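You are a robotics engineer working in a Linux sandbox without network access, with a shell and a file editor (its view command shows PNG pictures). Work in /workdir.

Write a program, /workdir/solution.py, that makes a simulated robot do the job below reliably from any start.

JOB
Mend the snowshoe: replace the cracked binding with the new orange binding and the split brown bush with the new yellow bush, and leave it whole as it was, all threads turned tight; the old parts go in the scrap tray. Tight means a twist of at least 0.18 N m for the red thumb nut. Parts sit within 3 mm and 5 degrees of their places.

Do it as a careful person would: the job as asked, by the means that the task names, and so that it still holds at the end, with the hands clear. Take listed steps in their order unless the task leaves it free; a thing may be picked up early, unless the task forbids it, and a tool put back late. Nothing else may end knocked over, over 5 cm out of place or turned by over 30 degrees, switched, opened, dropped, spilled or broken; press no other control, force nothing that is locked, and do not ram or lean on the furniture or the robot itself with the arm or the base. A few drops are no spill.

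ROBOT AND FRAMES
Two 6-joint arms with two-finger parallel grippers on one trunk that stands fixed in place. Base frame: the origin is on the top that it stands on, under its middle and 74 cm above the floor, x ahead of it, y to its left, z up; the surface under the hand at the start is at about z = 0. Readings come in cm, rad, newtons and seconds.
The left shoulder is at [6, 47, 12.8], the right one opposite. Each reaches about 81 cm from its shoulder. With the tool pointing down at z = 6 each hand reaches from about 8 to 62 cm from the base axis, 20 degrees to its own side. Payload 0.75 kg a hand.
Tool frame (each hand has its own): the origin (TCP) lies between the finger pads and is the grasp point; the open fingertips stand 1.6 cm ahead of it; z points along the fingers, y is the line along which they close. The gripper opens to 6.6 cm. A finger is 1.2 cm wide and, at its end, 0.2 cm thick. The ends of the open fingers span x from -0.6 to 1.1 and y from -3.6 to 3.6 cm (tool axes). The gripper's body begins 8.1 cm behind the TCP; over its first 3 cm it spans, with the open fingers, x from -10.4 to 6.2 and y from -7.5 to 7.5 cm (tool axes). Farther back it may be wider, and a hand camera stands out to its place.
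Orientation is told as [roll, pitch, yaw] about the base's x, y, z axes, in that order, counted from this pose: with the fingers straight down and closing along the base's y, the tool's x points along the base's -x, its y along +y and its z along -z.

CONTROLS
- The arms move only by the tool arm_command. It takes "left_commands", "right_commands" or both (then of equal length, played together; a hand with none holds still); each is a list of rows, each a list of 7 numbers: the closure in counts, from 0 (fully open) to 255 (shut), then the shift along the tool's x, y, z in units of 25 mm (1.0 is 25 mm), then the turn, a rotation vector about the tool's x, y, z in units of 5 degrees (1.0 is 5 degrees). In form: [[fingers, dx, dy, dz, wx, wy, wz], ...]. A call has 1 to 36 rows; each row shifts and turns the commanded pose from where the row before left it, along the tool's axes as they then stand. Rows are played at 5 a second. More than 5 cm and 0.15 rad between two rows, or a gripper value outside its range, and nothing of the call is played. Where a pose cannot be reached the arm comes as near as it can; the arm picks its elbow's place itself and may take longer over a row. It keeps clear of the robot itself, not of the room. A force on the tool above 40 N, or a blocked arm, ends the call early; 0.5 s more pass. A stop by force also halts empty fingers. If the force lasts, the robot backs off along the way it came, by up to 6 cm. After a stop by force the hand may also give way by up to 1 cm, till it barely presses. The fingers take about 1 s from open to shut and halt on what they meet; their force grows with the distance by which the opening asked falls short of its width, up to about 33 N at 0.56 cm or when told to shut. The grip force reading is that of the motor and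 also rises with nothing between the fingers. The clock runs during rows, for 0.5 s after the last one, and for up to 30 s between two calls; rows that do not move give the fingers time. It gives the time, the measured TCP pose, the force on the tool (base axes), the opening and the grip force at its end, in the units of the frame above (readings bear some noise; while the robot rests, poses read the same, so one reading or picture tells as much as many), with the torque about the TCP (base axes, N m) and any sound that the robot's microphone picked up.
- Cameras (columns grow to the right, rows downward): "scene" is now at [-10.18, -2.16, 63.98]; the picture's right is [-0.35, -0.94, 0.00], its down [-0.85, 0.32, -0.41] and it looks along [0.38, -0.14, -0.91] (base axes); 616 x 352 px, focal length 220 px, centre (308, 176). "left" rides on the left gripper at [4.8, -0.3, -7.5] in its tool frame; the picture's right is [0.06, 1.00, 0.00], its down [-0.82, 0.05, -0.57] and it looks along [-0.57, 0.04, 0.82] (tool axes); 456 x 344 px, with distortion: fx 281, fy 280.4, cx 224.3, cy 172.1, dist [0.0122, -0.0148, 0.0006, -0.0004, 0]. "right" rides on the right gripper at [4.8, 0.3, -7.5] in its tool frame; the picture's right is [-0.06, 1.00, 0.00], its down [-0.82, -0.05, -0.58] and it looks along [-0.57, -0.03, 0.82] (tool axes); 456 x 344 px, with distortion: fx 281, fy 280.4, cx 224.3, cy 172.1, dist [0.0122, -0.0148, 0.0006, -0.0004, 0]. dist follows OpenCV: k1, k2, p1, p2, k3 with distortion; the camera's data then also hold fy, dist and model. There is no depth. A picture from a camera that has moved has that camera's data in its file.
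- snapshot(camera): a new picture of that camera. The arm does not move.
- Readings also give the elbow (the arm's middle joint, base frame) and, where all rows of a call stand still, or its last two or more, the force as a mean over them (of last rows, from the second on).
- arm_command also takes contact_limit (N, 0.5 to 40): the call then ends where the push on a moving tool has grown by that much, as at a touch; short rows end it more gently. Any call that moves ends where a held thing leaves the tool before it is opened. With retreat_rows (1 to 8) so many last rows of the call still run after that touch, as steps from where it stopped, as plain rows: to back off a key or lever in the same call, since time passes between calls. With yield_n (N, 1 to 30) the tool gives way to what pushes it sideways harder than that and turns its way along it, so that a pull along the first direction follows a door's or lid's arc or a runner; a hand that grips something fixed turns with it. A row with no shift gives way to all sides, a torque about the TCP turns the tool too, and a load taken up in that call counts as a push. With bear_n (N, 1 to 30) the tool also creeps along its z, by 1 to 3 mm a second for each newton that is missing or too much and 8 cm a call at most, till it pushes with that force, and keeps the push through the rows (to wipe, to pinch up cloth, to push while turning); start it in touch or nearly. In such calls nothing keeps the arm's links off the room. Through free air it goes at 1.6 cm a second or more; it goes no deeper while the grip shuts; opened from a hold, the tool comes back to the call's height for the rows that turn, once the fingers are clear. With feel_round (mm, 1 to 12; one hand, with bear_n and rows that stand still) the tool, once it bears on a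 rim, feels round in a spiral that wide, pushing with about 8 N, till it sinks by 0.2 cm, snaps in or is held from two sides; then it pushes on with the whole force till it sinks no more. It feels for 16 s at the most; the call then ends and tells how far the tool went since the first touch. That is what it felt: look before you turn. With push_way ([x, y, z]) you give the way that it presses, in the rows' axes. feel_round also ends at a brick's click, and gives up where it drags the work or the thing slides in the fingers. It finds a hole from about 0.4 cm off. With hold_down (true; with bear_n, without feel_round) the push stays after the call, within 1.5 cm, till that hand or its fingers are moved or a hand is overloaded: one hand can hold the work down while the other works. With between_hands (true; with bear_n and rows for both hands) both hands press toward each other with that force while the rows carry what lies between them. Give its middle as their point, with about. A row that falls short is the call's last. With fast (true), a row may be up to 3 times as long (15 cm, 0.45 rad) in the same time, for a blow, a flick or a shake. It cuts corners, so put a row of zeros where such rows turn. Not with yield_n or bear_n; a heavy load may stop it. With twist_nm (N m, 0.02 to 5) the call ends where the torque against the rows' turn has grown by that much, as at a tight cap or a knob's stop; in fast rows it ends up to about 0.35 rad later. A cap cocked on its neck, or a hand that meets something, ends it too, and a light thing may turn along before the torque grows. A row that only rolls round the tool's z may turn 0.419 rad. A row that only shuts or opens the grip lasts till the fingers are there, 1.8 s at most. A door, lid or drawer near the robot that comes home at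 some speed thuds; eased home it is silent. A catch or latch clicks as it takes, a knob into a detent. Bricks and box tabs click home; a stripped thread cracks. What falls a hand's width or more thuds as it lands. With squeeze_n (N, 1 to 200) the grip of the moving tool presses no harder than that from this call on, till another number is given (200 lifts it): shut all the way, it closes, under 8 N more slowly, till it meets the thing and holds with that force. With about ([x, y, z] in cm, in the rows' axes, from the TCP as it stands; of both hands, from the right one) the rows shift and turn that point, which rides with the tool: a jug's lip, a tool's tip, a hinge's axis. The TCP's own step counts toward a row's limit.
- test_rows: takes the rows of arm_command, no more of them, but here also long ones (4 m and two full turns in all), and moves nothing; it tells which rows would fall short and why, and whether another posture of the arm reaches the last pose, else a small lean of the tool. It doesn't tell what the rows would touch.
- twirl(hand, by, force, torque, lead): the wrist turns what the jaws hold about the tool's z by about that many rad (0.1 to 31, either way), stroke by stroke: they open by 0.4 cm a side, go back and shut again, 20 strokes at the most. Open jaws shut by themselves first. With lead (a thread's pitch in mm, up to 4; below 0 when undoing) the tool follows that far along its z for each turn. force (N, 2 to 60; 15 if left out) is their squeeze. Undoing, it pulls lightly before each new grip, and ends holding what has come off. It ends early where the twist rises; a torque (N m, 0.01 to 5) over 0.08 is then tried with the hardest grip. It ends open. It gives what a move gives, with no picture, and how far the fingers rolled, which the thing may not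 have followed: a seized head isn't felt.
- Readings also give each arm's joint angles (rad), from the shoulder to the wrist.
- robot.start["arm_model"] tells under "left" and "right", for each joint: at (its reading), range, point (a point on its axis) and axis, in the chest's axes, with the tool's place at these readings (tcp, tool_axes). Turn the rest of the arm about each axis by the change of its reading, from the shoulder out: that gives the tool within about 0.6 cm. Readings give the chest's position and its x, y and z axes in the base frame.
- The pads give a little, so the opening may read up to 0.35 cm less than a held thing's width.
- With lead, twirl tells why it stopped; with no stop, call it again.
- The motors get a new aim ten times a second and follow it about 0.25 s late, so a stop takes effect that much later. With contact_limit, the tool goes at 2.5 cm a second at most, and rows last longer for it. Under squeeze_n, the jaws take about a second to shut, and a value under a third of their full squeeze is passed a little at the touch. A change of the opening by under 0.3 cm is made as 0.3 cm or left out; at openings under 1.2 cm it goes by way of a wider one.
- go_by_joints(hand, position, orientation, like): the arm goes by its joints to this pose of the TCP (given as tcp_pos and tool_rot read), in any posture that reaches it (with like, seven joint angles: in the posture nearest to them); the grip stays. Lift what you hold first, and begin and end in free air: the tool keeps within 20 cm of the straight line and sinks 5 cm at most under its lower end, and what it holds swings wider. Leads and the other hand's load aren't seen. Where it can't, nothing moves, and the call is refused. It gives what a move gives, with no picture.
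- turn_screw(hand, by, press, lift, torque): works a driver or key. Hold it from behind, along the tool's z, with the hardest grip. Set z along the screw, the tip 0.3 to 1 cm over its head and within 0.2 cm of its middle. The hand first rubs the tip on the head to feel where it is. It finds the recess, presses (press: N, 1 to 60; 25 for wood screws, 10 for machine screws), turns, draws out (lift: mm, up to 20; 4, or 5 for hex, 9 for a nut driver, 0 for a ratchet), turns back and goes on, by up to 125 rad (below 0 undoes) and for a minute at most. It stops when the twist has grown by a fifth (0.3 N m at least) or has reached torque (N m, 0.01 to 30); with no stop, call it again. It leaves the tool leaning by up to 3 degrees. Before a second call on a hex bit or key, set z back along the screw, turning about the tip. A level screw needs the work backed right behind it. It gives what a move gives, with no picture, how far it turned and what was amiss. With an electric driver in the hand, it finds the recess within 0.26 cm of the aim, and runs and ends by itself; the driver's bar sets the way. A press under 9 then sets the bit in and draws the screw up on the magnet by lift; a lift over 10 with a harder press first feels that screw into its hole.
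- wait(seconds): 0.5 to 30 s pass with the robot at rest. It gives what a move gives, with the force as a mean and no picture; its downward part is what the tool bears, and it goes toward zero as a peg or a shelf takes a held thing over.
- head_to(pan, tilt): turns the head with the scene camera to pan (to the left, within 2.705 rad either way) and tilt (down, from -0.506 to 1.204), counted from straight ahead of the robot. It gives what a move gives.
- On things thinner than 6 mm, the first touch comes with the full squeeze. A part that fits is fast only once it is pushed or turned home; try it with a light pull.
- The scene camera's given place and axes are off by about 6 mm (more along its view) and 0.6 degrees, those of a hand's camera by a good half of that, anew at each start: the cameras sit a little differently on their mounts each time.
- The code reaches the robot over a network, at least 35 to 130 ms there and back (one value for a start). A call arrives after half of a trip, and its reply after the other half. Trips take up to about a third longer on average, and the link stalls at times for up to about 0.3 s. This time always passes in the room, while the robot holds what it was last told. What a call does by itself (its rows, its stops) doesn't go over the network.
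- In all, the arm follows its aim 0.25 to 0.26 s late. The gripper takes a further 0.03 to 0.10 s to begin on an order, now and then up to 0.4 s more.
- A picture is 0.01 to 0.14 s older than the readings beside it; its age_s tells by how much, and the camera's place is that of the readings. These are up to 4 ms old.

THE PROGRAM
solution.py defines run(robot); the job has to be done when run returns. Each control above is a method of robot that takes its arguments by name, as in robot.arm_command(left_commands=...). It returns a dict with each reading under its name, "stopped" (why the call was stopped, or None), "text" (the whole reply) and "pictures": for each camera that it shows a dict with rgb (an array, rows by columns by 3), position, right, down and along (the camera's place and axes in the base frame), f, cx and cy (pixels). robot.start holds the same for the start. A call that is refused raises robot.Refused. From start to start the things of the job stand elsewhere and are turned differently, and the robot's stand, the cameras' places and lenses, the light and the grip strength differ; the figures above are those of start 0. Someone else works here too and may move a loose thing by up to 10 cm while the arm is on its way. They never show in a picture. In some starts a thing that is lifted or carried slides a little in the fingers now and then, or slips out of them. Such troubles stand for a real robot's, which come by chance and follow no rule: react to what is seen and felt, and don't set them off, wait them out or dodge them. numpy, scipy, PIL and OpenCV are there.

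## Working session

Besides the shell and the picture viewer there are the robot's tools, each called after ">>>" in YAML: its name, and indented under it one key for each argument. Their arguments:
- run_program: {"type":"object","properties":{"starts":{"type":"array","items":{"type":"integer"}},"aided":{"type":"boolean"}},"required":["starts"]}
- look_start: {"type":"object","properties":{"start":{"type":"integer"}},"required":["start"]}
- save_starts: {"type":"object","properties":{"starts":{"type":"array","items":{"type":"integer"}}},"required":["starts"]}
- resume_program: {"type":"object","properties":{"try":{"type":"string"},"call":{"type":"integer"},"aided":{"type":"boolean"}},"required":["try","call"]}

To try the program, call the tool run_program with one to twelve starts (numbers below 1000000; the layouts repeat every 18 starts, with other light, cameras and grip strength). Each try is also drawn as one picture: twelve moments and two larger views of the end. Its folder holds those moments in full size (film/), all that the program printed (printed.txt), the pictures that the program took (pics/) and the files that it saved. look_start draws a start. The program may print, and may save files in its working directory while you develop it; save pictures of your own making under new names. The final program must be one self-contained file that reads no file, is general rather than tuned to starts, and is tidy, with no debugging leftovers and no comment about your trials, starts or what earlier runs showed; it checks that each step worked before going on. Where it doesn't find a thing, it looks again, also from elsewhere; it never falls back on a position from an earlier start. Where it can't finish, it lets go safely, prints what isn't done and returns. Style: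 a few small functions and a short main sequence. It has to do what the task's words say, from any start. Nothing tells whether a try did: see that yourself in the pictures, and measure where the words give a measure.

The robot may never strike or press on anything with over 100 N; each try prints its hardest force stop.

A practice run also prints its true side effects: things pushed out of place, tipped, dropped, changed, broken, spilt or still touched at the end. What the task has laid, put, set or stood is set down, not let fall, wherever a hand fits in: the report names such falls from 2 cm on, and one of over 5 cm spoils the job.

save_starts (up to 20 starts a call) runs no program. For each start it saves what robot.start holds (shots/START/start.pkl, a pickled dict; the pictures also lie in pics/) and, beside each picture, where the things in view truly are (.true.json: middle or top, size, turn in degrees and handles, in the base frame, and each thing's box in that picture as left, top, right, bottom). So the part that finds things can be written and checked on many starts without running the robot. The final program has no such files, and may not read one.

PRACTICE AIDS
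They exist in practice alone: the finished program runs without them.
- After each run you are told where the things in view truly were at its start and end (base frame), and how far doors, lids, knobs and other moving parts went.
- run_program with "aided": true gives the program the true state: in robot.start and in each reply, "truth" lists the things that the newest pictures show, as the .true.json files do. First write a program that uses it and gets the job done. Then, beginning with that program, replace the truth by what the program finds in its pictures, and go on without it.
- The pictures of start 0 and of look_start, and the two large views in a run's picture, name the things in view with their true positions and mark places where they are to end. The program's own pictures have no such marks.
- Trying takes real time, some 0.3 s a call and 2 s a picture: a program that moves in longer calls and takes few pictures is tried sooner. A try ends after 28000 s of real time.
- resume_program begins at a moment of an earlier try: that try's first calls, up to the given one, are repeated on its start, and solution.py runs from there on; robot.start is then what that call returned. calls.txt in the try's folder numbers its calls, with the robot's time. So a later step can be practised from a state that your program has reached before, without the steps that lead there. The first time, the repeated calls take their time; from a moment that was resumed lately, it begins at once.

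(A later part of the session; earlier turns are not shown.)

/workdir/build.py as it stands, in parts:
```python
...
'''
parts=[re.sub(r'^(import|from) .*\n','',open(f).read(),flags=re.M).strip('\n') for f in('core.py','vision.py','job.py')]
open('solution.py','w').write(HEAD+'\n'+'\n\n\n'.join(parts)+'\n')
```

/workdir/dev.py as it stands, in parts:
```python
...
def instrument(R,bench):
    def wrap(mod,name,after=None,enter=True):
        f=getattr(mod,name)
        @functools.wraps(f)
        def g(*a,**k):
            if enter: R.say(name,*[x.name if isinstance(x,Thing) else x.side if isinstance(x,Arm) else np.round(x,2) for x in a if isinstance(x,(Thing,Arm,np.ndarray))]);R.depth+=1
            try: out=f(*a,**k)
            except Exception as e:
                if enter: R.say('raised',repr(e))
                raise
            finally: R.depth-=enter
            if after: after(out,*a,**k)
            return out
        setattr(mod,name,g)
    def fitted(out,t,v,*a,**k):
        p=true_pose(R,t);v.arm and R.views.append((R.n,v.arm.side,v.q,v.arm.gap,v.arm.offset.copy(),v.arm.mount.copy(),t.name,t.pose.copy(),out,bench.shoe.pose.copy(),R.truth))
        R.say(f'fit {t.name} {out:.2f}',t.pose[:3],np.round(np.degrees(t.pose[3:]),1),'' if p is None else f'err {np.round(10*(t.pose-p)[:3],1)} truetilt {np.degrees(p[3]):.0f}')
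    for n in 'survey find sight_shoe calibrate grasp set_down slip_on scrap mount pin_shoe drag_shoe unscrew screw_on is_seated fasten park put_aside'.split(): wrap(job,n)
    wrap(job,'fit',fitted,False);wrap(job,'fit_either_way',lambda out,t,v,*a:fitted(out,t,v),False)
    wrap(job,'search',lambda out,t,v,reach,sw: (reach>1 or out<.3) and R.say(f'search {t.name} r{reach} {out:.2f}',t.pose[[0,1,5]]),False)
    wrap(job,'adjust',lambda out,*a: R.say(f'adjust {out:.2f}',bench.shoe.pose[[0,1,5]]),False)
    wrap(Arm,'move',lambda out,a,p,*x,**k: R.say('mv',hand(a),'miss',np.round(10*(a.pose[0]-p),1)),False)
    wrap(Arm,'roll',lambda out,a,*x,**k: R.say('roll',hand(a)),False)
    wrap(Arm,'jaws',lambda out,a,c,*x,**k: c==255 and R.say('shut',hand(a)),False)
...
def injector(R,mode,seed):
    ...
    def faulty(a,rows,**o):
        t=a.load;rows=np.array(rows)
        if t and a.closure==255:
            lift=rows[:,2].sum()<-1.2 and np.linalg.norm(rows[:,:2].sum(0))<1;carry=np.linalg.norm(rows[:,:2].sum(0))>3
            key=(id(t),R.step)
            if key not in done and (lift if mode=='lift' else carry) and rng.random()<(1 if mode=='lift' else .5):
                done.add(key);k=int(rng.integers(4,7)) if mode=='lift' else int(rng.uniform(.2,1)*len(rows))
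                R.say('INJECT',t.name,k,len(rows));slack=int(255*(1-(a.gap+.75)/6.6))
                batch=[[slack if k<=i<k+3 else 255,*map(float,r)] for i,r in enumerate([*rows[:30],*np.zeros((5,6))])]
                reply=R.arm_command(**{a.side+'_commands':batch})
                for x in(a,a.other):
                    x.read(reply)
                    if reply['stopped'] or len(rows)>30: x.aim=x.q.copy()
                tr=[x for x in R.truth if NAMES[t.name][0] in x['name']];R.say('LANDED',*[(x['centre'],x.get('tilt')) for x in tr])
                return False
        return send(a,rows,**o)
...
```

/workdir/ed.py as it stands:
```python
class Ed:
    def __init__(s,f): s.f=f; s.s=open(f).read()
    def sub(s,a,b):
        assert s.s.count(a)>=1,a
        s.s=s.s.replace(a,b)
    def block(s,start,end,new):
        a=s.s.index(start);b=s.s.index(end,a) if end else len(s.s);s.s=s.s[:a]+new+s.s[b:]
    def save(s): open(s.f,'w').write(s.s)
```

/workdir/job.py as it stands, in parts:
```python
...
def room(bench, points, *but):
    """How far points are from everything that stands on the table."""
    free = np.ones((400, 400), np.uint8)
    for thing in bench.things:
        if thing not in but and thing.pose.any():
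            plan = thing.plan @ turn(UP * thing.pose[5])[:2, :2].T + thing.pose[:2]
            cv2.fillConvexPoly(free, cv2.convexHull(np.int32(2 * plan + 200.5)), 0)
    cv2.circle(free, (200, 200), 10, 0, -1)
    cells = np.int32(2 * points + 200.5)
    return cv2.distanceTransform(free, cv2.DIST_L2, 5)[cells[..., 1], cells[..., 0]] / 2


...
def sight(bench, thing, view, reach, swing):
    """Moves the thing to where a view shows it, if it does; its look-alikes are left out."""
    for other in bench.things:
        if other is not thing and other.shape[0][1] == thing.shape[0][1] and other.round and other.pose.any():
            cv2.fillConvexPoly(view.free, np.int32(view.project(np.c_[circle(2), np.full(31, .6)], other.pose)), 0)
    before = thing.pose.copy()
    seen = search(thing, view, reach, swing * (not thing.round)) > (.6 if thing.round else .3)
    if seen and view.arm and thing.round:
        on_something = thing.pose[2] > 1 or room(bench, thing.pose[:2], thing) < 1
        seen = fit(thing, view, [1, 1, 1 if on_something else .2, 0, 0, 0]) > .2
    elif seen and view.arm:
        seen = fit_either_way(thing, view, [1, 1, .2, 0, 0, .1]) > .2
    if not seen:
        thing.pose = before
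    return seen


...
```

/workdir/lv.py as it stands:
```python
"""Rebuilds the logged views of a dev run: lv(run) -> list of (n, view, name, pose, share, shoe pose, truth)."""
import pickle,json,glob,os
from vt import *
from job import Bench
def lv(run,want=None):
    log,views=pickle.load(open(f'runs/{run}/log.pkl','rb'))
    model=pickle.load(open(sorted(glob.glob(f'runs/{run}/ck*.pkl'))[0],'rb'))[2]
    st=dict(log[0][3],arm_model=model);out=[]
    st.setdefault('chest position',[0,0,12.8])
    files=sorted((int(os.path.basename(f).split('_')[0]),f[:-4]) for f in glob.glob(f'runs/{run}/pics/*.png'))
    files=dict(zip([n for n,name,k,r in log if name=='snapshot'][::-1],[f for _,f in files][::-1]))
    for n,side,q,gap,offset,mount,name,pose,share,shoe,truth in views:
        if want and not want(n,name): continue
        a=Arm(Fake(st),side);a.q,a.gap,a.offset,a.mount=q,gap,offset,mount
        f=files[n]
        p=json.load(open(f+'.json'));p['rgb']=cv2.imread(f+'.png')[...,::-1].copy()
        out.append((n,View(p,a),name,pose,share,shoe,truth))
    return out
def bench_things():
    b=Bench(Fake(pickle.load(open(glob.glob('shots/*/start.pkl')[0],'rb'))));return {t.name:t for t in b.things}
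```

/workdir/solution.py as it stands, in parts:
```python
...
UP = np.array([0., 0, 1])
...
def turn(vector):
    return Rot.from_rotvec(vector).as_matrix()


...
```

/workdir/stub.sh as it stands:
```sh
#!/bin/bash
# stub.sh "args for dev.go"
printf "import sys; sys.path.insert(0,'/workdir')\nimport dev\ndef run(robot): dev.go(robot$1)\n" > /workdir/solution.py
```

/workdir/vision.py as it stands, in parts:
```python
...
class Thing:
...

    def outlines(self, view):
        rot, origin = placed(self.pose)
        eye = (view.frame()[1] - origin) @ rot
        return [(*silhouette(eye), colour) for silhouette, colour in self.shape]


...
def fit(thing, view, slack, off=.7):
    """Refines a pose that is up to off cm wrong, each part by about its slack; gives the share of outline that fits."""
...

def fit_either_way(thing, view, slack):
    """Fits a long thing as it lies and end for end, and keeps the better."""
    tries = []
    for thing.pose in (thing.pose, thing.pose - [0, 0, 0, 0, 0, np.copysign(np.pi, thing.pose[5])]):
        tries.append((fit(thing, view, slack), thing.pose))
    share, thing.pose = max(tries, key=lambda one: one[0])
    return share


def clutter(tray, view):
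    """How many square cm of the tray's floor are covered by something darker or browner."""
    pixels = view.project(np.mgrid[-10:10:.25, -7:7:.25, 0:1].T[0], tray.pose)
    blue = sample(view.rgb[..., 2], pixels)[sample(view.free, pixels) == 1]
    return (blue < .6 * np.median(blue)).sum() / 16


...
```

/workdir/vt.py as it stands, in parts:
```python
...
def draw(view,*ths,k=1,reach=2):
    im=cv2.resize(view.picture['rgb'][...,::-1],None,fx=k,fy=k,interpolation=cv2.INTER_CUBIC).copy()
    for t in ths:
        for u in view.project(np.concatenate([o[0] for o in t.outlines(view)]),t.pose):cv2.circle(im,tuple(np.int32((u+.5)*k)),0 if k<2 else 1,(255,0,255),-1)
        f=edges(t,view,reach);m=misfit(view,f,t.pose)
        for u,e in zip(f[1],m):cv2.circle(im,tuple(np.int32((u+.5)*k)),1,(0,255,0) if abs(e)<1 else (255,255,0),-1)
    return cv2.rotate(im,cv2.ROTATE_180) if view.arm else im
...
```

View /workdir/tmp.png

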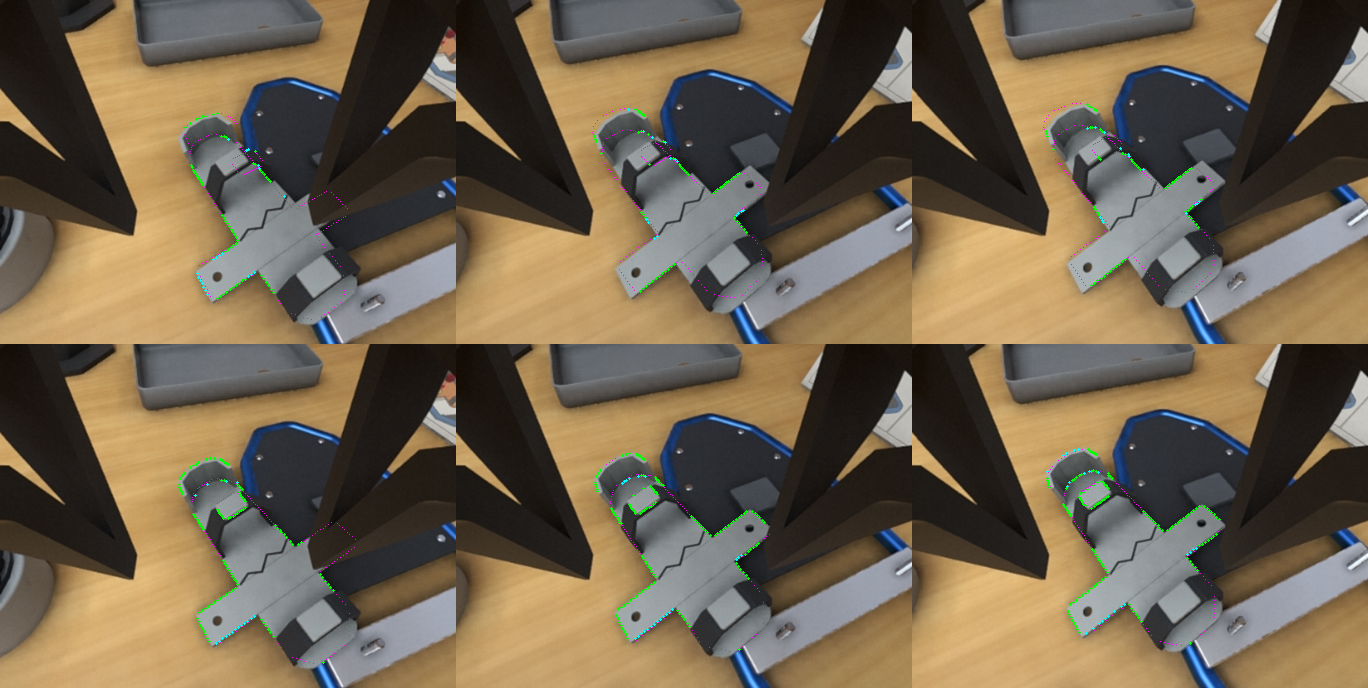

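```bash
cd /workdir && python3 - <<'EOF'
from ed import Ed
e=Ed('vision.py')
e.block('def fit_either_way','def clutter','''def fit_any_way(thing, view, propped):
    """Fits a long thing as it lies and end for end, if it may be propped up also leaning, and keeps the best."""
    pose = thing.pose * [1, 1, propped, propped, propped, 1]
    slacks, tries = [[1, 1, .2, 0, 0, .1]] + [[1, 1, 1.5, .15, .15, .1]] * int(propped), []
    for slack in slacks:
        for thing.pose in (pose, pose - [0, 0, 0, 0, 0, np.copysign(np.pi, pose[5])]):
            tries.append((fit(thing, view, slack), thing.pose))
    share, thing.pose = max(tries, key=lambda one: one[0])
    return share


''')
e.sub('''    def outlines(self, view):''','''    def footprint(self):
        return self.plan @ turn(UP * self.pose[5])[:2, :2].T + self.pose[:2]

    def outlines(self, view):''')
e.save()
e=Ed('job.py')
e.sub('''            plan = thing.plan @ turn(UP * thing.pose[5])[:2, :2].T + thing.pose[:2]
            cv2.fillConvexPoly(free, cv2.convexHull(np.int32(2 * plan + 200.5)), 0)''','''            cv2.fillConvexPoly(free, cv2.convexHull(np.int32(2 * thing.footprint() + 200.5)), 0)''')
e.sub('''        seen = fit_either_way(thing, view, [1, 1, .2, 0, 0, .1]) > .2''','''        on_something = thing is not bench.tray and room(bench, thing.footprint(), thing).min() < 1
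        seen = fit_any_way(thing, view, on_something) > .2''')
e.save()
e=Ed('dev.py')
e.sub("'fit_either_way'","'fit_any_way'")
e.sub("if t and a.closure==255:","if t and a.closure==255 and (mode!='bind' or 'binding' in t.name and a.pose[0][2]>11):")
e.sub("key=(id(t),R.step)","key=(id(t),R.step,a.side)")
e.sub("(1 if mode=='lift' else .5)","(.5 if mode=='carry' else 1)")
e.sub("[*rows[:30],*np.zeros((5,6))]","[*rows[:min(30,k+3)],*np.zeros((5,6))]")
e.sub("len(rows)>30:","len(rows)>min(30,k+3):")
e.save()
EOF
grep -n "bench.shoe, \|survey(" job.py | head; ./stub.sh ",last=5,inject='bind'"; cat solution.py; python3 -c "import dev"
```

```text
131:def survey(bench, *things):
188:    for guess in (lambda: None, lambda: survey(bench, thing), lambda: sweep(bench, arm, thing)):
247:    shoe, start, seen = bench.shoe, bench.shoe.pose.copy(), []
283:    loose = thing not in {bench.shoe, *bench.mounted}
449:    shoe, left, right = bench.shoe, bench.left, bench.right
598:        survey(bench, bench.shoe, bench.tray, bench.binding, bench.new_bush)
import sys; sys.path.insert(0,'/workdir')
import dev
def run(robot): dev.go(robot,last=5,inject='bind')
```

>>> run_program:
  starts: [278,285,286,287,288,289,290,291,292,293,294,295]
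  aided: true

```text
start 278: the program ran to its end; ended at 703 s after 382 calls; force stops 0; side effects: snowshoe is still touched; picture: runs/056_start278/film.png
truly, at the start (base frame, cm): orange binding middle [28.2, -47.7, 2.7], turned -71.0 degrees; yellow bush middle [37.8, -14.5, 3.1], turned -90.0 degrees; new yellow bush middle [13.8, -14.8, 0.6], turned 54.0 degrees; red thumb nut middle [37.8, -14.5, 4.4], turned -90.0 degrees; red thumb nut middle [26.2, -14.5, 4.4], turned -90.0 degrees; cracked binding middle [32.0, -11.0, 4.7], turned -90.0 degrees; split brown bush middle [26.2, -14.5, 3.1], turned -90.0 degrees; scrap tray top [31.8, 30.1, 0.4], turned -97.0 degrees; blue snowshoe middle [32.0, -9.9, 2.5], turned -90.0 degrees; scrap tray middle [31.8, 30.1, 1.8], turned -97.0 degrees; snowshoe leaflet middle [62.0, -6.9, 13.3], turned -86.0 degrees
truly, at the end (base frame, cm): orange binding middle [31.4, -11.4, 4.7], turned -92.0 degrees; yellow bush middle [19.8, -30.3, 0.6], turned -92.0 degrees; new yellow bush middle [13.8, -14.8, 0.6], turned 54.0 degrees; red thumb nut middle [10.1, -24.6, 0.8], turned -176.0 degrees; red thumb nut middle [17.1, -24.4, 0.8], turned 176.0 degrees; cracked binding middle [32.1, 30.0, 3.1], turned 172.0 degrees; split brown bush middle [36.6, 23.4, 1.0], turned 173.0 degrees; scrap tray top [31.8, 30.1, 0.4], turned -97.0 degrees; blue snowshoe middle [31.5, -10.3, 2.5], turned -92.0 degrees; scrap tray middle [31.8, 30.1, 1.8], turned -97.0 degrees; snowshoe leaflet middle [62.0, -6.9, 13.3], turned -86.0 degrees
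Trying again: the cracked binding slipped out.
Trying again: the cracked binding slipped out.
Trying again: the orange binding slipped out.
done 382 702.7 0@0 1@39 2@193 3@257 4@332

start 285: the program ran to its end; ended at 751 s after 399 calls; force stops 0; side effects: snowshoe is still touched; picture: runs/056_start285/film.png
truly, at the start (base frame, cm): orange binding middle [35.1, -42.3, 2.7], turned 159.0 degrees; yellow bush middle [42.8, -9.5, 3.1], turned -90.0 degrees; new yellow bush middle [14.5, -18.9, 0.6], turned -56.0 degrees; red thumb nut middle [42.8, -9.5, 4.4], turned -90.0 degrees; red thumb nut middle [31.2, -9.5, 4.4], turned -90.0 degrees; cracked binding middle [37.0, -6.0, 4.7], turned -90.0 degrees; split brown bush middle [31.2, -9.5, 3.1], turned -90.0 degrees; scrap tray top [31.6, 29.8, 0.4], turned -90.0 degrees; blue snowshoe middle [37.0, -4.9, 2.5], turned -90.0 degrees; snowshoe leaflet middle [60.9, -10.6, 13.3], turned -90.0 degrees; scrap tray middle [31.6, 29.8, 1.8], turned -90.0 degrees
truly, at the end (base frame, cm): orange binding middle [37.2, -6.4, 4.7], turned -90.0 degrees; yellow bush middle [22.3, -13.4, 0.6], turned -89.0 degrees; new yellow bush middle [14.5, -18.9, 0.6], turned -56.0 degrees; red thumb nut middle [25.4, -25.4, 0.8], turned 180.0 degrees; red thumb nut middle [22.1, -19.6, 0.8], turned -179.0 degrees; cracked binding middle [31.7, 29.7, 3.1], turned -180.0 degrees; split brown bush middle [36.9, 23.6, 1.0], turned -180.0 degrees; scrap tray top [31.6, 29.8, 0.4], turned -90.0 degrees; blue snowshoe middle [37.3, -5.3, 2.5], turned -90.0 degrees; scrap tray middle [31.6, 29.8, 1.8], turned -90.0 degrees; snowshoe leaflet middle [61.0, -10.7, 13.3], turned -89.0 degrees
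Trying again: the cracked binding slipped out.
Trying again: the cracked binding slipped out.
Trying again: the orange binding slipped out.
Trying again: the orange binding was only reached at a slant.
done 399 751.0 0@0 1@39 2@187 3@251 4@324

start 286: the program ran to its end; ended at 796 s after 451 calls; force stops 0; side effects: snowshoe is still touched; picture: runs/056_start286/film.png
truly, at the start (base frame, cm): orange binding middle [34.2, -46.2, 2.7], turned 66.0 degrees; yellow bush middle [42.8, -14.5, 3.1], turned -90.0 degrees; new yellow bush middle [19.2, -35.4, 0.6], turned 154.0 degrees; red thumb nut middle [42.8, -14.5, 4.4], turned -90.0 degrees; red thumb nut middle [31.2, -14.5, 4.4], turned -90.0 degrees; cracked binding middle [37.0, -11.0, 4.7], turned -90.0 degrees; scrap tray top [24.5, 26.0, 0.4], turned -89.0 degrees; blue snowshoe middle [37.0, -9.9, 2.5], turned -90.0 degrees; scrap tray middle [24.5, 26.0, 1.8], turned -89.0 degrees; snowshoe leaflet middle [65.9, -7.6, 13.3], turned -87.0 degrees
truly, at the end (base frame, cm): orange binding middle [16.1, -9.2, 2.7], turned -90.0 degrees; yellow bush middle [24.8, -30.3, 0.6], turned -109.0 degrees; new yellow bush middle [19.2, -35.4, 0.6], turned 154.0 degrees; red thumb nut middle [15.9, -24.5, 0.8], turned -153.0 degrees; red thumb nut middle [22.2, -24.3, 0.8], turned -180.0 degrees; cracked binding middle [24.5, 25.8, 3.1], turned -179.0 degrees; split brown bush middle [30.2, 19.9, 1.0], turned -173.0 degrees; scrap tray top [24.5, 26.0, 0.4], turned -89.0 degrees; blue snowshoe middle [37.1, -10.3, 2.5], turned -90.0 degrees; scrap tray middle [24.5, 26.0, 1.8], turned -89.0 degrees; snowshoe leaflet middle [65.9, -7.6, 13.3], turned -87.0 degrees
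Trying again: the cracked binding slipped out.
Trying again: the cracked binding slipped out.
Trying again: the orange binding slipped out.
Trying again: the orange binding sits askew in the fingers.
Trying again: the orange binding is not under the hand.
Trying again: the orange binding sits askew in the fingers.
Trying again: the orange binding sits askew in the fingers.
FAILED 451 795.7 Trouble(Missed('the orange binding is not under the hand')) 0@0 1@39 2@197 3@262 4@334

start 287: the program ran to its end; ended at 748 s after 431 calls; force stops 1, the hardest at 40 N; side effects: none; picture: runs/056_start287/film.png
truly, at the start (base frame, cm): orange binding middle [44.9, -52.5, 2.7], turned -83.0 degrees; yellow bush middle [37.8, -19.5, 3.1], turned -90.0 degrees; new yellow bush middle [10.8, -19.3, 0.6], turned -137.0 degrees; red thumb nut middle [37.8, -19.5, 4.4], turned -90.0 degrees; red thumb nut middle [26.2, -19.5, 4.4], turned -90.0 degrees; cracked binding middle [32.0, -16.0, 4.7], turned -90.0 degrees; split brown bush middle [26.2, -19.5, 3.1], turned -90.0 degrees; scrap tray top [35.6, 24.4, 0.4], turned -81.0 degrees; scrap tray middle [35.6, 24.4, 1.8], turned -81.0 degrees; blue snowshoe middle [32.0, -14.9, 2.5], turned -90.0 degrees
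truly, at the end (base frame, cm): orange binding middle [32.4, -15.9, 4.7], turned -89.0 degrees; yellow bush middle [10.9, -25.2, 0.6], turned -88.0 degrees; new yellow bush middle [10.8, -19.3, 0.6], turned -137.0 degrees; red thumb nut middle [17.4, -20.5, 0.8], turned 176.0 degrees; red thumb nut middle [17.1, -27.3, 0.8], turned 177.0 degrees; cracked binding middle [35.7, 24.5, 3.1], turned -171.0 degrees; split brown bush middle [42.4, 19.4, 1.0], turned -171.0 degrees; scrap tray top [35.6, 24.4, 0.4], turned -81.0 degrees; blue snowshoe middle [32.4, -14.9, 2.5], turned -89.0 degrees; scrap tray middle [35.6, 24.4, 1.8], turned -81.0 degrees; snowshoe leaflet middle [59.5, -11.3, 13.3], turned -77.0 degrees
Trying again: the cracked binding slipped out.
Trying again: the cracked binding slipped out.
Trying again: the cracked binding is not under the hand.
Trying again: the cracked binding is not under the hand.
Trying again: the cracked binding is not under the hand.
Trying again: the cracked binding is not under the hand.
Trying again: the orange binding slipped out.
Trying again: the orange binding was only reached at a slant.
done 431 748.3 0@0 1@39 2@186 3@249 4@360

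start 288: the program ran to its end; ended at 730 s after 410 calls; force stops 0; side effects: snowshoe is still touched; picture: runs/056_start288/film.png
truly, at the start (base frame, cm): orange binding middle [28.1, -45.4, 2.7], turned -144.0 degrees; new yellow bush middle [20.3, -21.4, 0.6], turned -33.0 degrees; red thumb nut middle [42.8, -9.5, 4.4], turned -90.0 degrees; red thumb nut middle [31.2, -9.5, 4.4], turned -90.0 degrees; cracked binding middle [37.0, -6.0, 4.7], turned -90.0 degrees; split brown bush middle [31.2, -9.5, 3.1], turned -90.0 degrees; scrap tray top [46.1, 32.9, 0.4], turned -98.0 degrees; blue snowshoe middle [37.0, -4.9, 2.5], turned -90.0 degrees; snowshoe leaflet middle [63.0, -14.6, 13.3], turned -76.0 degrees; scrap tray middle [46.1, 32.9, 1.8], turned -98.0 degrees
truly, at the end (base frame, cm): orange binding middle [37.5, -6.3, 4.7], turned -90.0 degrees; yellow bush middle [15.7, -16.6, 0.6], turned -90.0 degrees; new yellow bush middle [20.3, -21.4, 0.6], turned -33.0 degrees; red thumb nut middle [25.9, -25.6, 0.8], turned -178.0 degrees; red thumb nut middle [22.1, -15.0, 0.8], turned -180.0 degrees; cracked binding middle [46.6, 32.8, 3.1], turned 172.0 degrees; split brown bush middle [50.9, 25.9, 1.0], turned 172.0 degrees; scrap tray top [46.2, 32.9, 0.4], turned -98.0 degrees; blue snowshoe middle [37.5, -5.2, 2.5], turned -90.0 degrees; scrap tray middle [46.2, 32.9, 1.8], turned -98.0 degrees; snowshoe leaflet middle [63.0, -14.6, 13.3], turned -76.0 degrees
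Trying again: the cracked binding slipped out.
Trying again: the cracked binding slipped out.
Trying again: the orange binding slipped out.
Trying again: the orange binding was only reached at a slant.
done 410 729.4 0@0 1@39 2@189 3@254 4@332

start 289: the program ran to its end; ended at 721 s after 384 calls; force stops 0; side effects: snowshoe is still touched; picture: runs/056_start289/film.png
truly, at the start (base frame, cm): orange binding middle [35.9, -58.0, 2.7], turned 6.0 degrees; yellow bush middle [37.8, -19.5, 3.1], turned -90.0 degrees; new yellow bush middle [46.2, -18.1, 0.6], turned -11.0 degrees; red thumb nut middle [37.8, -19.5, 4.4], turned -90.0 degrees; red thumb nut middle [26.2, -19.5, 4.4], turned -90.0 degrees; cracked binding middle [32.0, -16.0, 4.7], turned -90.0 degrees; split brown bush middle [26.2, -19.5, 3.1], turned -90.0 degrees; scrap tray top [33.6, 22.8, 0.4], turned -100.0 degrees; blue snowshoe middle [32.0, -14.9, 2.5], turned -90.0 degrees; scrap tray middle [33.6, 22.8, 1.8], turned -100.0 degrees; snowshoe leaflet middle [61.0, -19.0, 13.3], turned -94.0 degrees
truly, at the end (base frame, cm): orange binding middle [31.9, -16.6, 4.7], turned -90.0 degrees; yellow bush middle [17.3, -20.6, 0.6], turned -91.0 degrees; new yellow bush middle [46.2, -18.1, 0.6], turned -11.0 degrees; red thumb nut middle [12.0, -24.5, 0.8], turned -175.0 degrees; red thumb nut middle [17.6, -27.8, 0.8], turned -177.0 degrees; cracked binding middle [33.7, 22.8, 3.1], turned 170.0 degrees; split brown bush middle [38.1, 15.9, 1.0], turned 171.0 degrees; scrap tray top [33.6, 22.8, 0.4], turned -100.0 degrees; blue snowshoe middle [31.9, -15.4, 2.5], turned -91.0 degrees; scrap tray middle [33.6, 22.8, 1.8], turned -100.0 degrees; snowshoe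 leaflet middle [61.0, -19.0, 13.3], turned -94.0 degrees
Trying again: the cracked binding slipped out.
Trying again: the cracked binding slipped out.
Trying again: the orange binding slipped out.
done 384 720.7 0@0 1@39 2@191 3@260 4@334

start 290: the program ran to its end; ended at 727 s after 413 calls; force stops 0; side effects: snowshoe is still touched; picture: runs/056_start290/film.png
truly, at the start (base frame, cm): orange binding middle [26.5, -58.2, 2.7], turned -52.0 degrees; yellow bush middle [42.8, -19.5, 3.1], turned -90.0 degrees; new yellow bush middle [22.4, -24.6, 0.6], turned -171.0 degrees; red thumb nut middle [42.8, -19.5, 4.4], turned -90.0 degrees; red thumb nut middle [31.2, -19.5, 4.4], turned -90.0 degrees; cracked binding middle [37.0, -16.0, 4.7], turned -90.0 degrees; split brown bush middle [31.2, -19.5, 3.1], turned -90.0 degrees; scrap tray top [31.0, 22.2, 0.4], turned -83.0 degrees; blue snowshoe middle [37.0, -14.9, 2.5], turned -90.0 degrees; scrap tray middle [31.0, 22.2, 1.8], turned -83.0 degrees; snowshoe leaflet middle [63.5, -15.1, 13.3], turned -95.0 degrees
truly, at the end (base frame, cm): orange binding middle [37.5, -16.3, 4.7], turned -89.0 degrees; yellow bush middle [26.6, -35.9, 0.6], turned -88.0 degrees; new yellow bush middle [22.4, -24.6, 0.6], turned -171.0 degrees; red thumb nut middle [16.2, -26.7, 0.8], turned -161.0 degrees; red thumb nut middle [22.6, -30.9, 0.8], turned -173.0 degrees; cracked binding middle [31.1, 22.2, 3.1], turned -174.0 degrees; split brown bush middle [37.4, 16.8, 1.0], turned -173.0 degrees; scrap tray top [31.0, 22.2, 0.4], turned -84.0 degrees; blue snowshoe middle [37.4, -15.2, 2.5], turned -89.0 degrees; scrap tray middle [31.0, 22.2, 1.8], turned -84.0 degrees; snowshoe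 leaflet middle [63.5, -15.1, 13.3], turned -95.0 degrees
Trying again: the cracked binding slipped out.
Trying again: the cracked binding slipped out.
Trying again: the orange binding slipped out.
Trying again: the orange binding was only reached at a slant.
Trying again: the orange binding is not under the hand.
done 413 726.8 0@0 1@41 2@190 3@253 4@326

start 291: the program ran to its end; ended at 735 s after 389 calls; force stops 0; side effects: snowshoe was pushed out of place; snowshoe is still touched; picture: runs/056_start291/film.png
truly, at the start (base frame, cm): orange binding middle [16.3, -28.3, 2.7], turned 68.0 degrees; yellow bush middle [37.8, 5.5, 3.1], turned -90.0 degrees; new yellow bush middle [44.9, -3.6, 0.6], turned 21.0 degrees; red thumb nut middle [37.8, 5.5, 4.4], turned -90.0 degrees; red thumb nut middle [26.2, 5.5, 4.4], turned -90.0 degrees; cracked binding middle [32.0, 9.0, 4.7], turned -90.0 degrees; split brown bush middle [26.2, 5.5, 3.1], turned -90.0 degrees; scrap tray top [44.5, 47.5, 0.4], turned -92.0 degrees; blue snowshoe middle [32.0, 10.1, 2.5], turned -90.0 degrees; scrap tray middle [44.5, 47.5, 1.8], turned -92.0 degrees; snowshoe leaflet middle [60.9, 3.9, 13.3], turned -92.0 degrees
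truly, at the end (base frame, cm): orange binding middle [30.3, -2.2, 4.7], turned -92.0 degrees; yellow bush middle [10.4, -9.8, 0.6], turned -91.0 degrees; new yellow bush middle [44.9, -3.6, 0.6], turned 21.0 degrees; red thumb nut middle [9.3, -16.5, 0.8], turned 179.0 degrees; red thumb nut middle [15.6, -14.0, 0.8], turned 160.0 degrees; cracked binding middle [44.3, 47.5, 3.1], turned 178.0 degrees; split brown bush middle [49.7, 41.3, 1.0], turned 179.0 degrees; scrap tray top [44.5, 47.5, 0.4], turned -92.0 degrees; blue snowshoe middle [30.2, -1.1, 2.5], turned -92.0 degrees; snowshoe leaflet middle [60.9, 3.9, 13.3], turned -92.0 degrees; scrap tray middle [44.5, 47.5, 1.8], turned -92.0 degrees
Trying again: the cracked binding slipped out.
Trying again: the orange binding slipped out.
Trying again: the orange binding was only reached at a slant.
done 389 735.0 0@0 1@39 2@212 3@260 4@301

start 292: the program ran to its end; ended at 607 s after 328 calls; force stops 0; side effects: snowshoe is still touched; picture: runs/056_start292/film.png
truly, at the start (base frame, cm): orange binding middle [37.4, -38.3, 2.7], turned -79.0 degrees; yellow bush middle [37.8, -4.5, 3.1], turned -90.0 degrees; new yellow bush middle [15.1, -24.5, 0.6], turned 57.0 degrees; red thumb nut middle [37.8, -4.5, 4.4], turned -90.0 degrees; red thumb nut middle [26.2, -4.5, 4.4], turned -90.0 degrees; cracked binding middle [32.0, -1.0, 4.7], turned -90.0 degrees; scrap tray top [32.6, 40.2, 0.4], turned -104.0 degrees; blue snowshoe middle [32.0, 0.1, 2.5], turned -90.0 degrees; snowshoe leaflet middle [57.6, 4.2, 13.3], turned -90.0 degrees; scrap tray middle [32.6, 40.2, 1.8], turned -104.0 degrees
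truly, at the end (base frame, cm): orange binding middle [32.1, -1.1, 4.7], turned -90.0 degrees; yellow bush middle [20.8, -19.5, 0.6], turned -89.0 degrees; new yellow bush middle [15.1, -24.5, 0.6], turned 57.0 degrees; red thumb nut middle [17.0, -8.0, 0.8], turned -172.0 degrees; red thumb nut middle [17.0, -14.3, 0.8], turned 161.0 degrees; cracked binding middle [33.2, 40.3, 3.1], turned 166.0 degrees; split brown bush middle [37.1, 33.2, 1.0], turned 167.0 degrees; scrap tray top [32.6, 40.2, 0.4], turned -104.0 degrees; blue snowshoe middle [32.2, 0.0, 2.5], turned -90.0 degrees; scrap tray middle [32.6, 40.2, 1.8], turned -104.0 degrees; snowshoe leaflet middle [57.6, 4.2, 13.3], turned -90.0 degrees
Trying again: the cracked binding slipped out.
Trying again: the orange binding slipped out.
done 328 606.7 0@0 1@39 2@187 3@236 4@276

start 293: the program ran to its end; ended at 703 s after 390 calls; force stops 0; side effects: snowshoe is still touched; picture: runs/056_start293/film.png
truly, at the start (base frame, cm): orange binding middle [30.1, -40.8, 2.7], turned 22.0 degrees; yellow bush middle [42.8, -9.5, 3.1], turned -90.0 degrees; new yellow bush middle [20.1, -9.9, 0.6], turned -170.0 degrees; red thumb nut middle [42.8, -9.5, 4.4], turned -90.0 degrees; red thumb nut middle [31.2, -9.5, 4.4], turned -90.0 degrees; cracked binding middle [37.0, -6.0, 4.7], turned -90.0 degrees; scrap tray top [36.1, 32.3, 0.4], turned -82.0 degrees; blue snowshoe middle [37.0, -4.9, 2.5], turned -90.0 degrees; snowshoe leaflet middle [65.7, 5.8, 13.3], turned -93.0 degrees; scrap tray middle [36.1, 32.3, 1.8], turned -82.0 degrees
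truly, at the end (base frame, cm): orange binding middle [37.6, -6.2, 4.7], turned -89.0 degrees; yellow bush middle [18.9, -25.4, 0.6], turned -89.0 degrees; new yellow bush middle [20.1, -9.9, 0.6], turned -170.0 degrees; red thumb nut middle [25.6, -25.2, 0.8], turned -170.0 degrees; red thumb nut middle [22.0, -19.4, 0.8], turned 173.0 degrees; cracked binding middle [36.3, 32.4, 3.1], turned -173.0 degrees; split brown bush middle [42.4, 27.2, 1.0], turned -171.0 degrees; scrap tray top [36.1, 32.3, 0.4], turned -82.0 degrees; blue snowshoe middle [37.6, -5.0, 2.5], turned -89.0 degrees; scrap tray middle [36.1, 32.3, 1.8], turned -82.0 degrees; snowshoe leaflet middle [65.7, 5.8, 13.3], turned -93.0 degrees
Trying again: the cracked binding slipped out.
Trying again: the cracked binding is not under the hand.
Trying again: the cracked binding slipped out.
Trying again: the orange binding slipped out.
done 390 702.7 0@0 1@39 2@190 3@254 4@337

start 294: the program ran to its end; ended at 673 s after 375 calls; force stops 0; side effects: snowshoe is still touched; picture: runs/056_start294/film.png
truly, at the start (base frame, cm): orange binding middle [40.2, -52.9, 2.7], turned 40.0 degrees; yellow bush middle [42.8, -19.5, 3.1], turned -90.0 degrees; new yellow bush middle [11.0, -30.5, 0.6], turned -154.0 degrees; red thumb nut middle [42.8, -19.5, 4.4], turned -90.0 degrees; red thumb nut middle [31.2, -19.5, 4.4], turned -90.0 degrees; cracked binding middle [37.0, -16.0, 4.7], turned -90.0 degrees; split brown bush middle [31.2, -19.5, 3.1], turned -90.0 degrees; scrap tray top [33.6, 22.6, 0.4], turned -94.0 degrees; scrap tray middle [33.6, 22.6, 1.8], turned -94.0 degrees
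truly, at the end (base frame, cm): orange binding middle [37.1, -16.3, 4.7], turned -90.0 degrees; yellow bush middle [21.9, -23.1, 0.6], turned -90.0 degrees; new yellow bush middle [11.0, -30.5, 0.6], turned -154.0 degrees; red thumb nut middle [25.2, -35.2, 0.8], turned -166.0 degrees; red thumb nut middle [22.1, -29.5, 0.8], turned 176.0 degrees; cracked binding middle [33.6, 22.5, 3.1], turned 176.0 degrees; split brown bush middle [38.5, 16.3, 1.0], turned 176.0 degrees; scrap tray top [33.6, 22.6, 0.4], turned -94.0 degrees; blue snowshoe middle [37.0, -15.3, 2.5], turned -91.0 degrees; scrap tray middle [33.6, 22.6, 1.8], turned -94.0 degrees; snowshoe leaflet middle [68.6, -14.8, 13.3], turned -92.0 degrees
Trying again: the cracked binding slipped out.
Trying again: the cracked binding slipped out.
Trying again: the orange binding slipped out.
done 375 673.3 0@0 1@41 2@188 3@251 4@323

start 295: the program ran to its end; ended at 712 s after 380 calls; force stops 0; side effects: snowshoe was pushed out of place; snowshoe is still touched; picture: runs/056_start295/film.png
truly, at the start (base frame, cm): orange binding middle [40.0, -33.0, 2.7], turned 41.0 degrees; yellow bush middle [42.8, 0.5, 3.1], turned -90.0 degrees; new yellow bush middle [14.4, -13.7, 0.6], turned -123.0 degrees; red thumb nut middle [42.8, 0.5, 4.4], turned -90.0 degrees; red thumb nut middle [31.2, 0.5, 4.4], turned -90.0 degrees; cracked binding middle [37.0, 4.0, 4.7], turned -90.0 degrees; split brown bush middle [31.2, 0.5, 3.1], turned -90.0 degrees; scrap tray top [33.2, 39.0, 0.4], turned -89.0 degrees; blue snowshoe middle [37.0, 5.1, 2.5], turned -90.0 degrees; scrap tray middle [33.2, 39.0, 1.8], turned -89.0 degrees; snowshoe leaflet middle [66.9, 2.9, 13.3],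 turned -94.0 degrees
truly, at the end (base frame, cm): orange binding middle [31.9, -1.7, 4.7], turned -90.0 degrees; yellow bush middle [16.9, -7.5, 0.6], turned -90.0 degrees; new yellow bush middle [14.4, -13.7, 0.6], turned -123.0 degrees; red thumb nut middle [12.4, -20.1, 0.8], turned 174.0 degrees; red thumb nut middle [18.9, -18.5, 0.8], turned 174.0 degrees; cracked binding middle [33.4, 39.0, 3.1], turned -179.0 degrees; split brown bush middle [38.8, 32.9, 1.0], turned -179.0 degrees; scrap tray top [33.2, 39.0, 0.4], turned -89.0 degrees; blue snowshoe middle [31.9, -0.5, 2.5], turned -90.0 degrees; scrap tray middle [33.2, 39.0, 1.8], turned -89.0 degrees; snowshoe leaflet middle [66.9, 2.9, 13.3], turned -94.0 degrees
Trying again: the cracked binding slipped out.
Trying again: the cracked binding is not under the hand.
Trying again: the orange binding slipped out.
Trying again: the orange binding was only reached at a slant.
done 380 711.7 0@0 1@39 2@209 3@257 4@310
```

```bash
cd /workdir && cp solution_054.py solution.py; grep -n "INJECT\|LANDED" runs/056_start286/log.txt; awk '$1>=345 && $1<=400' runs/056_start286/log.txt | grep -v " mv " | cut -c1-190 | head -90
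```

```text
280: 273  488.2      INJECT cracked binding 11 12
281: 274  492.7      LANDED ([16.4, 1.8, 2.7], 0)
318: 305  549.4      INJECT cracked binding 12 16
319: 306  554.2      LANDED ([24.5, 24.5, 4.4], 14)
375: 353  636.2      INJECT orange binding 8 25
376: 354  640.2      LANDED ([40.5, -38.5, 2.7], 0)
 347  625.8      fit orange binding 0.30 [ 35.18 -43.16  -0.27] [  0.    0.  155.8] err [-4.4 -1.6 -2.7] truetilt 0
 352  632.7      shut r [ 32.52 -47.76   5.52] tilt[-0.9  0. ] q5=-2.74 e=[ -1 -10  -2   0   0  -1] Fz=-0.3 Tz=-0.01 gap=1.73
 352  632.7    slip_on right
 353  636.2      INJECT orange binding 8 25
 354  640.2      LANDED ([40.5, -38.5, 2.7], 0)
 354  640.2      raised Missed('the orange binding slipped out')
 354  640.2    put_aside right
 355  641.6    pin_shoe
 355  641.6      sight_shoe right
 358  646.1        fit snowshoe 0.28 [ 36.67 -15.01   0.02] [0.  0.  0.5] err [-4.3 -2.1  0.2] truetilt 0
 358  646.1    grasp right orange binding
 358  646.1      find right orange binding
 360  649.2        search orange binding r14 0.67 [ 43.51 -37.5    1.84]
 360  649.2        fit orange binding 0.41 [ 43.55 -37.71  -0.24] [  0.    0.  106.9] err [-3.  -2.4 -2.4] truetilt 0
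 362  651.0        search orange binding r14 0.84 [ 43.85 -37.58   1.85]
 362  651.0        fit orange binding 0.63 [ 43.55 -37.68  -0.21] [ -0.   -0.  106.8] err [-2.9 -2.  -2.1] truetilt 0
 366  658.0      fit orange binding 0.18 [ 43.57 -37.47  -0.69] [ -0.   -0.  105.9] err [-2.8  0.1 -6.9] truetilt 0
 369  662.0      shut r [ 38.43 -38.49   5.37] tilt[-0.   0.3] q5=-1.60 e=[  0 -13  -1  -2  -2   3] Fz=-0.2 Tz=0.02 gap=1.73
 369  662.0    slip_on right
 373  671.4      fit orange binding 0.07 [ 36.61 -15.11   5.71] [ 1.9 -2.1 -0.8] err [-3.5 -3.1 -4.9] truetilt 0
 373  671.4      raised Missed('the orange binding sits askew in the fingers')
 373  671.4    put_aside right
 373  671.4      set_down right [ 15.76 -13.13   0.     0.     0.     0.01]
 381  684.5    pin_shoe
 381  684.5      sight_shoe right
 385  689.8        fit snowshoe 0.26 [ 36.7  -15.03   0.  ] [0.  0.  0.4] err [-4.  -2.3  0. ] truetilt 0
 385  689.8    grasp right orange binding
 385  689.8      find right orange binding
 387  693.3        search orange binding r14 0.84 [ 15.38 -13.19   0.02]
 387  693.3        fit orange binding 0.65 [ 15.66 -13.01  -0.08] [0.  0.  0.8] err [-4.  -2.1 -0.8] truetilt 0
 391  700.0      fit orange binding 0.15 [ 15.73 -13.12  -0.65] [ 0.   0.  -0.6] err [-3.3 -3.2 -6.5] truetilt 0
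 391  700.0      raised Missed('the orange binding is not under the hand')
 391  700.0    put_aside right
 392  700.9    pin_shoe
 392  700.9      sight_shoe right
 396  706.1        fit snowshoe 0.29 [ 36.66 -15.06  -0.01] [0.  0.  0.4] err [-4.4 -2.6 -0.1] truetilt 0
 396  706.1    grasp right orange binding
 396  706.1      find right orange binding
 398  709.6        search orange binding r14 0.84 [ 15.31 -12.98   0.01]
 398  709.6        fit orange binding 0.65 [ 15.61 -13.05  -0.06] [0.  0.  0.8] err [-4.5 -2.5 -0.6] truetilt 0
```

```bash
cd /workdir && cat seq.py; ls runs/056_start286/pics | grep png | tail -45 | tr '\n' ' '
```

```text
"""seq.py RUN first count [side]: montage of consecutive hand pictures"""
import glob,sys,cv2,numpy as np
f=sorted(glob.glob(f'runs/{sys.argv[1]}/pics/*right.png'),key=lambda p:int(p.split('/')[-1].split('_')[0]))
f=[p for p in f if int(p.split('/')[-1].split('_')[0])>=int(sys.argv[2])][:int(sys.argv[3])]
tiles=[]
for p in f:
    im=cv2.imread(p)[70:290,120:340].copy();cv2.putText(im,p.split('/')[-1].split('_')[0],(2,16),0,.6,(255,255,255),2);tiles.append(im)
tiles+=[0*tiles[0]]*(-len(tiles)%6)
cv2.imwrite(sys.argv[4] if len(sys.argv)>4 else 'tmp.png',np.vstack([np.hstack(tiles[i:i+6]) for i in range(0,len(tiles),6)]))
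221_right.png 235_right.png 237_right.png 241_right.png 258_right.png 262_right.png 277_left.png 279_left.png 282_left.png 286_left.png 300_left.png 304_right.png 308_right.png 318_right.png 322_right.png 336_left.png 338_left.png 343_left.png 352_left.png 354_left.png 356_left.png 361_left.png 376_left.png 385_right.png 387_right.png 391_right.png 403_right.png 405_right.png 407_right.png 411_right.png 419_right.png 431_right.png 433_right.png 437_right.png 443_right.png 445_right.png 449_right.png 457_right.png 469_right.png 471_right.png 475_right.png 482_right.png 494_right.png 496_right.png 500_right.png 
```

```bash
cd /workdir && cat > d1.py <<'EOF'
import sys
from lv import *
T=bench_things()
ns=list(map(int,sys.argv[2:]));ims=[];last={}
for x in lv(sys.argv[1],lambda n,name:n in ns and 'binding' in name): last[x[0]]=x
for n,v,name,pose,share,shoe,truth in last.values():
    t=T[name];t.pose=pose;im=draw(v,t);cv2.putText(im,f'{n} {share:.2f}',(4,18),0,.6,(255,255,255),2);ims.append(im)
ims+=[0*ims[0]]*(-len(ims)%3)
cv2.imwrite('tmp.png',np.vstack([np.hstack(ims[i:i+3]) for i in range(0,len(ims),3)]))
EOF
python3 d1.py 056_start286 347 362 366 373 387 391
```

```text
(no output)
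```

View /workdir/tmp.png

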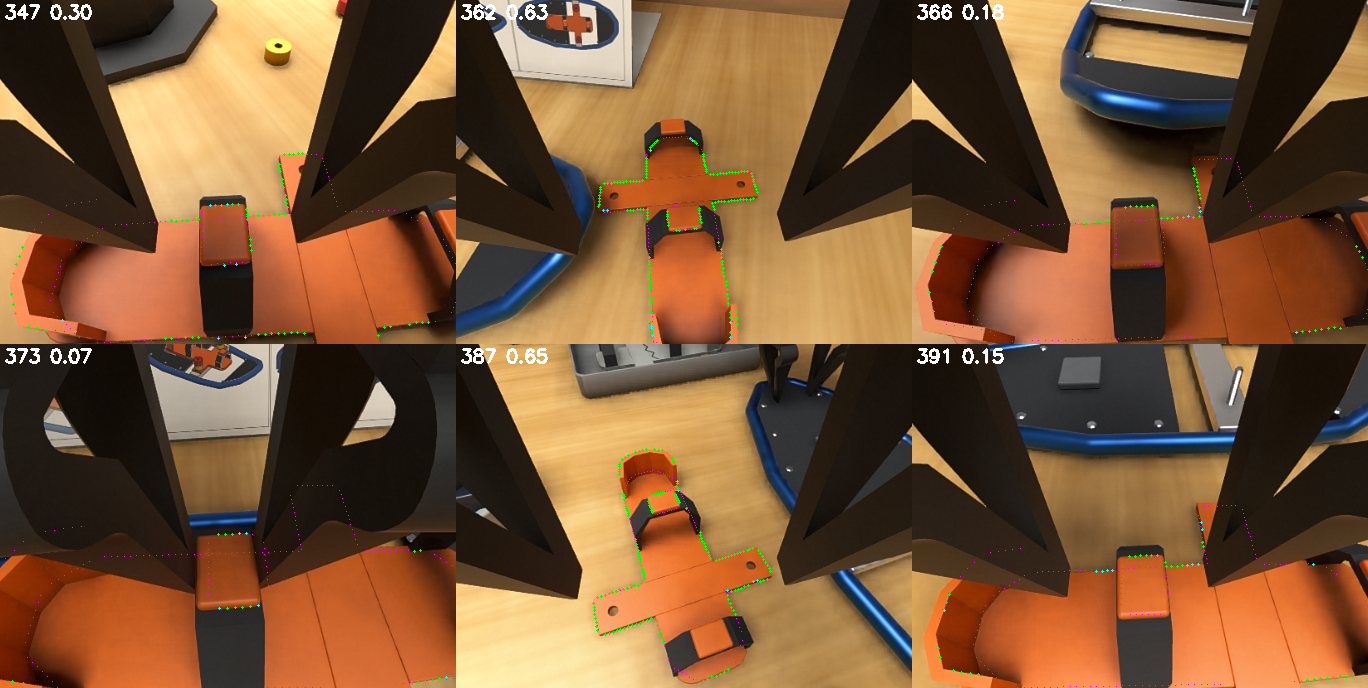

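```bash
cd /workdir && cat > d2.py <<'EOF'
import sys
from lv import *
T=bench_things()
L=lv('056_start286',lambda n,name:name=='orange binding' and n>340)
ims=[]
for a,b in zip(L,L[1:]):
    n,v=b[:2]
    if n not in(347,366,391): continue
    t=T['orange binding'];t.pose=a[3].copy();ims.append(draw(v,t,reach=12))
    print(n,'start',t.pose)
    for dz in(-.5,-.25,0,.25,.5,.75):
        out=[]
        for sz,off in((.5,1),(.05,1),(.5,.7),(.5,.5),(.5,.3)):
            t.pose=a[3]+[0,0,dz,0,0,0];s=fit(t,v,[.5,.5,sz,0,0,.05],off);out.append(f'{s:.2f} z{t.pose[2]:+.2f}')
        print('  ',dz,*out,sep='   ')
cv2.imwrite('tmp.png',np.hstack(ims))
EOF
python3 d2.py; cat closetest.py
```

```text
347 start [ 35.38 -43.25  -0.29   0.     0.     2.72]
     -0.5   0.31 z-0.27   0.19 z-0.77   0.30 z-0.27   0.31 z-0.27   0.08 z-0.80
     -0.25   0.31 z-0.27   0.25 z-0.42   0.31 z-0.27   0.30 z-0.27   0.31 z-0.28
     0   0.30 z-0.27   0.31 z-0.27   0.31 z-0.27   0.30 z-0.27   0.31 z-0.27
     0.25   0.30 z-0.27   0.30 z-0.26   0.31 z-0.27   0.31 z-0.27   0.31 z-0.27
     0.5   0.30 z-0.27   0.20 z+0.14   0.29 z-0.27   0.30 z-0.27   0.28 z-0.25
     0.75   0.30 z-0.27   0.21 z+0.40   0.31 z-0.27   0.30 z-0.27   0.30 z-0.27
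366 start [ 43.55 -37.68  -0.21  -0.    -0.     1.86]
     -0.5   0.18 z-0.69   0.19 z-0.71   0.23 z-0.27   0.23 z-0.27   0.15 z-0.59
     -0.25   0.18 z-0.70   0.20 z-0.36   0.23 z-0.28   0.25 z-0.26   0.25 z-0.27
     0   0.18 z-0.69   0.26 z-0.26   0.26 z-0.27   0.26 z-0.27   0.25 z-0.27
     0.25   0.26 z-0.26   0.24 z-0.13   0.25 z-0.26   0.26 z-0.27   0.26 z-0.27
     0.5   0.25 z-0.26   0.12 z+0.21   0.26 z-0.27   0.26 z-0.27   0.26 z-0.26
     0.75   0.26 z-0.27   0.11 z+0.51   0.26 z-0.27   0.26 z-0.26   0.25 z-0.26
391 start [ 15.66 -13.01  -0.08   0.     0.     0.01]
     -0.5   0.16 z-0.66   0.15 z-0.64   0.24 z-0.18   0.25 z-0.18   0.24 z-0.18
     -0.25   0.24 z-0.18   0.25 z-0.20   0.24 z-0.18   0.25 z-0.18   0.25 z-0.18
     0   0.15 z-0.65   0.23 z-0.16   0.24 z-0.18   0.24 z-0.18   0.25 z-0.18
     0.25   0.25 z-0.18   0.21 z+0.01   0.24 z-0.18   0.25 z-0.18   0.24 z-0.18
     0.5   0.25 z-0.18   0.15 z+0.23   0.24 z-0.18   0.24 z-0.18   0.08 z+0.55
     0.75   0.25 z-0.18   0.08 z+0.63   0.24 z-0.18   0.24 z-0.18   0.07 z+0.72
from lv import *
import vision
from multiprocessing import Pool
from dev import true_pose
class R: pass
RUNS=[d[5:] for d in sorted(glob.glob('runs/02[12]_*'))]
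def one(run):
    T=bench_things();shoe=T['snowshoe'];rng=np.random.default_rng(1);out=[];seen=set()
    for n,v,name,pose,share,sp,truth in lv(run):
        if v.arm.gap>2.6 or name=='snowshoe' or pose[2]<5.2: continue
        key=(name[:3],int(pose[0]>sp[0]+2))
        if key in seen: continue
        seen.add(key);R.truth=truth;T[name].pose=pose;shoe.pose=sp
        off=(pose-true_pose(R,T[name]))*[1,1,0,0,0,0];ref=true_pose(R,shoe)+off;res=[]
        for d in([0,0],[0,.8],[.8,0],[0,-2.5],[3,3]):
            shoe.pose=sp+[*d,0,0,0,0];sh=vision.fit(shoe,[v],[.5,.5,.03,0,0,.01],1.);res.append(np.r_[10*(shoe.pose-sp)[:2],sh])
        out.append((key,run,10*(sp-ref)[:2],np.array(res)))
    return out
if __name__=='__main__':
    np.set_printoptions(precision=2,suppress=True,linewidth=220)
    with Pool(2) as p: O=sum(p.map(one,RUNS),[])
    for key in sorted({o[0] for o in O}):
        E=np.array([o[2] for o in O if o[0]==key]);F=np.array([o[3] for o in O if o[0]==key])
        print(key,len(E),'std view err',E.mean(0),E.std(0),'| close err',(E+F[:,0,:2]).mean(0),(E+F[:,0,:2]).std(0),'max shift',abs(F[:,0,:2]).max(0),'share',F[:,0,2].min().round(2),F[:,0,2].max().round(2))
        print('     recovered',[(np.linalg.norm(F[:,i,:2]-F[:,0,:2],axis=1)<1).sum() for i in(1,2,3,4)],'max share far',F[:,3:,2].max(0))
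```

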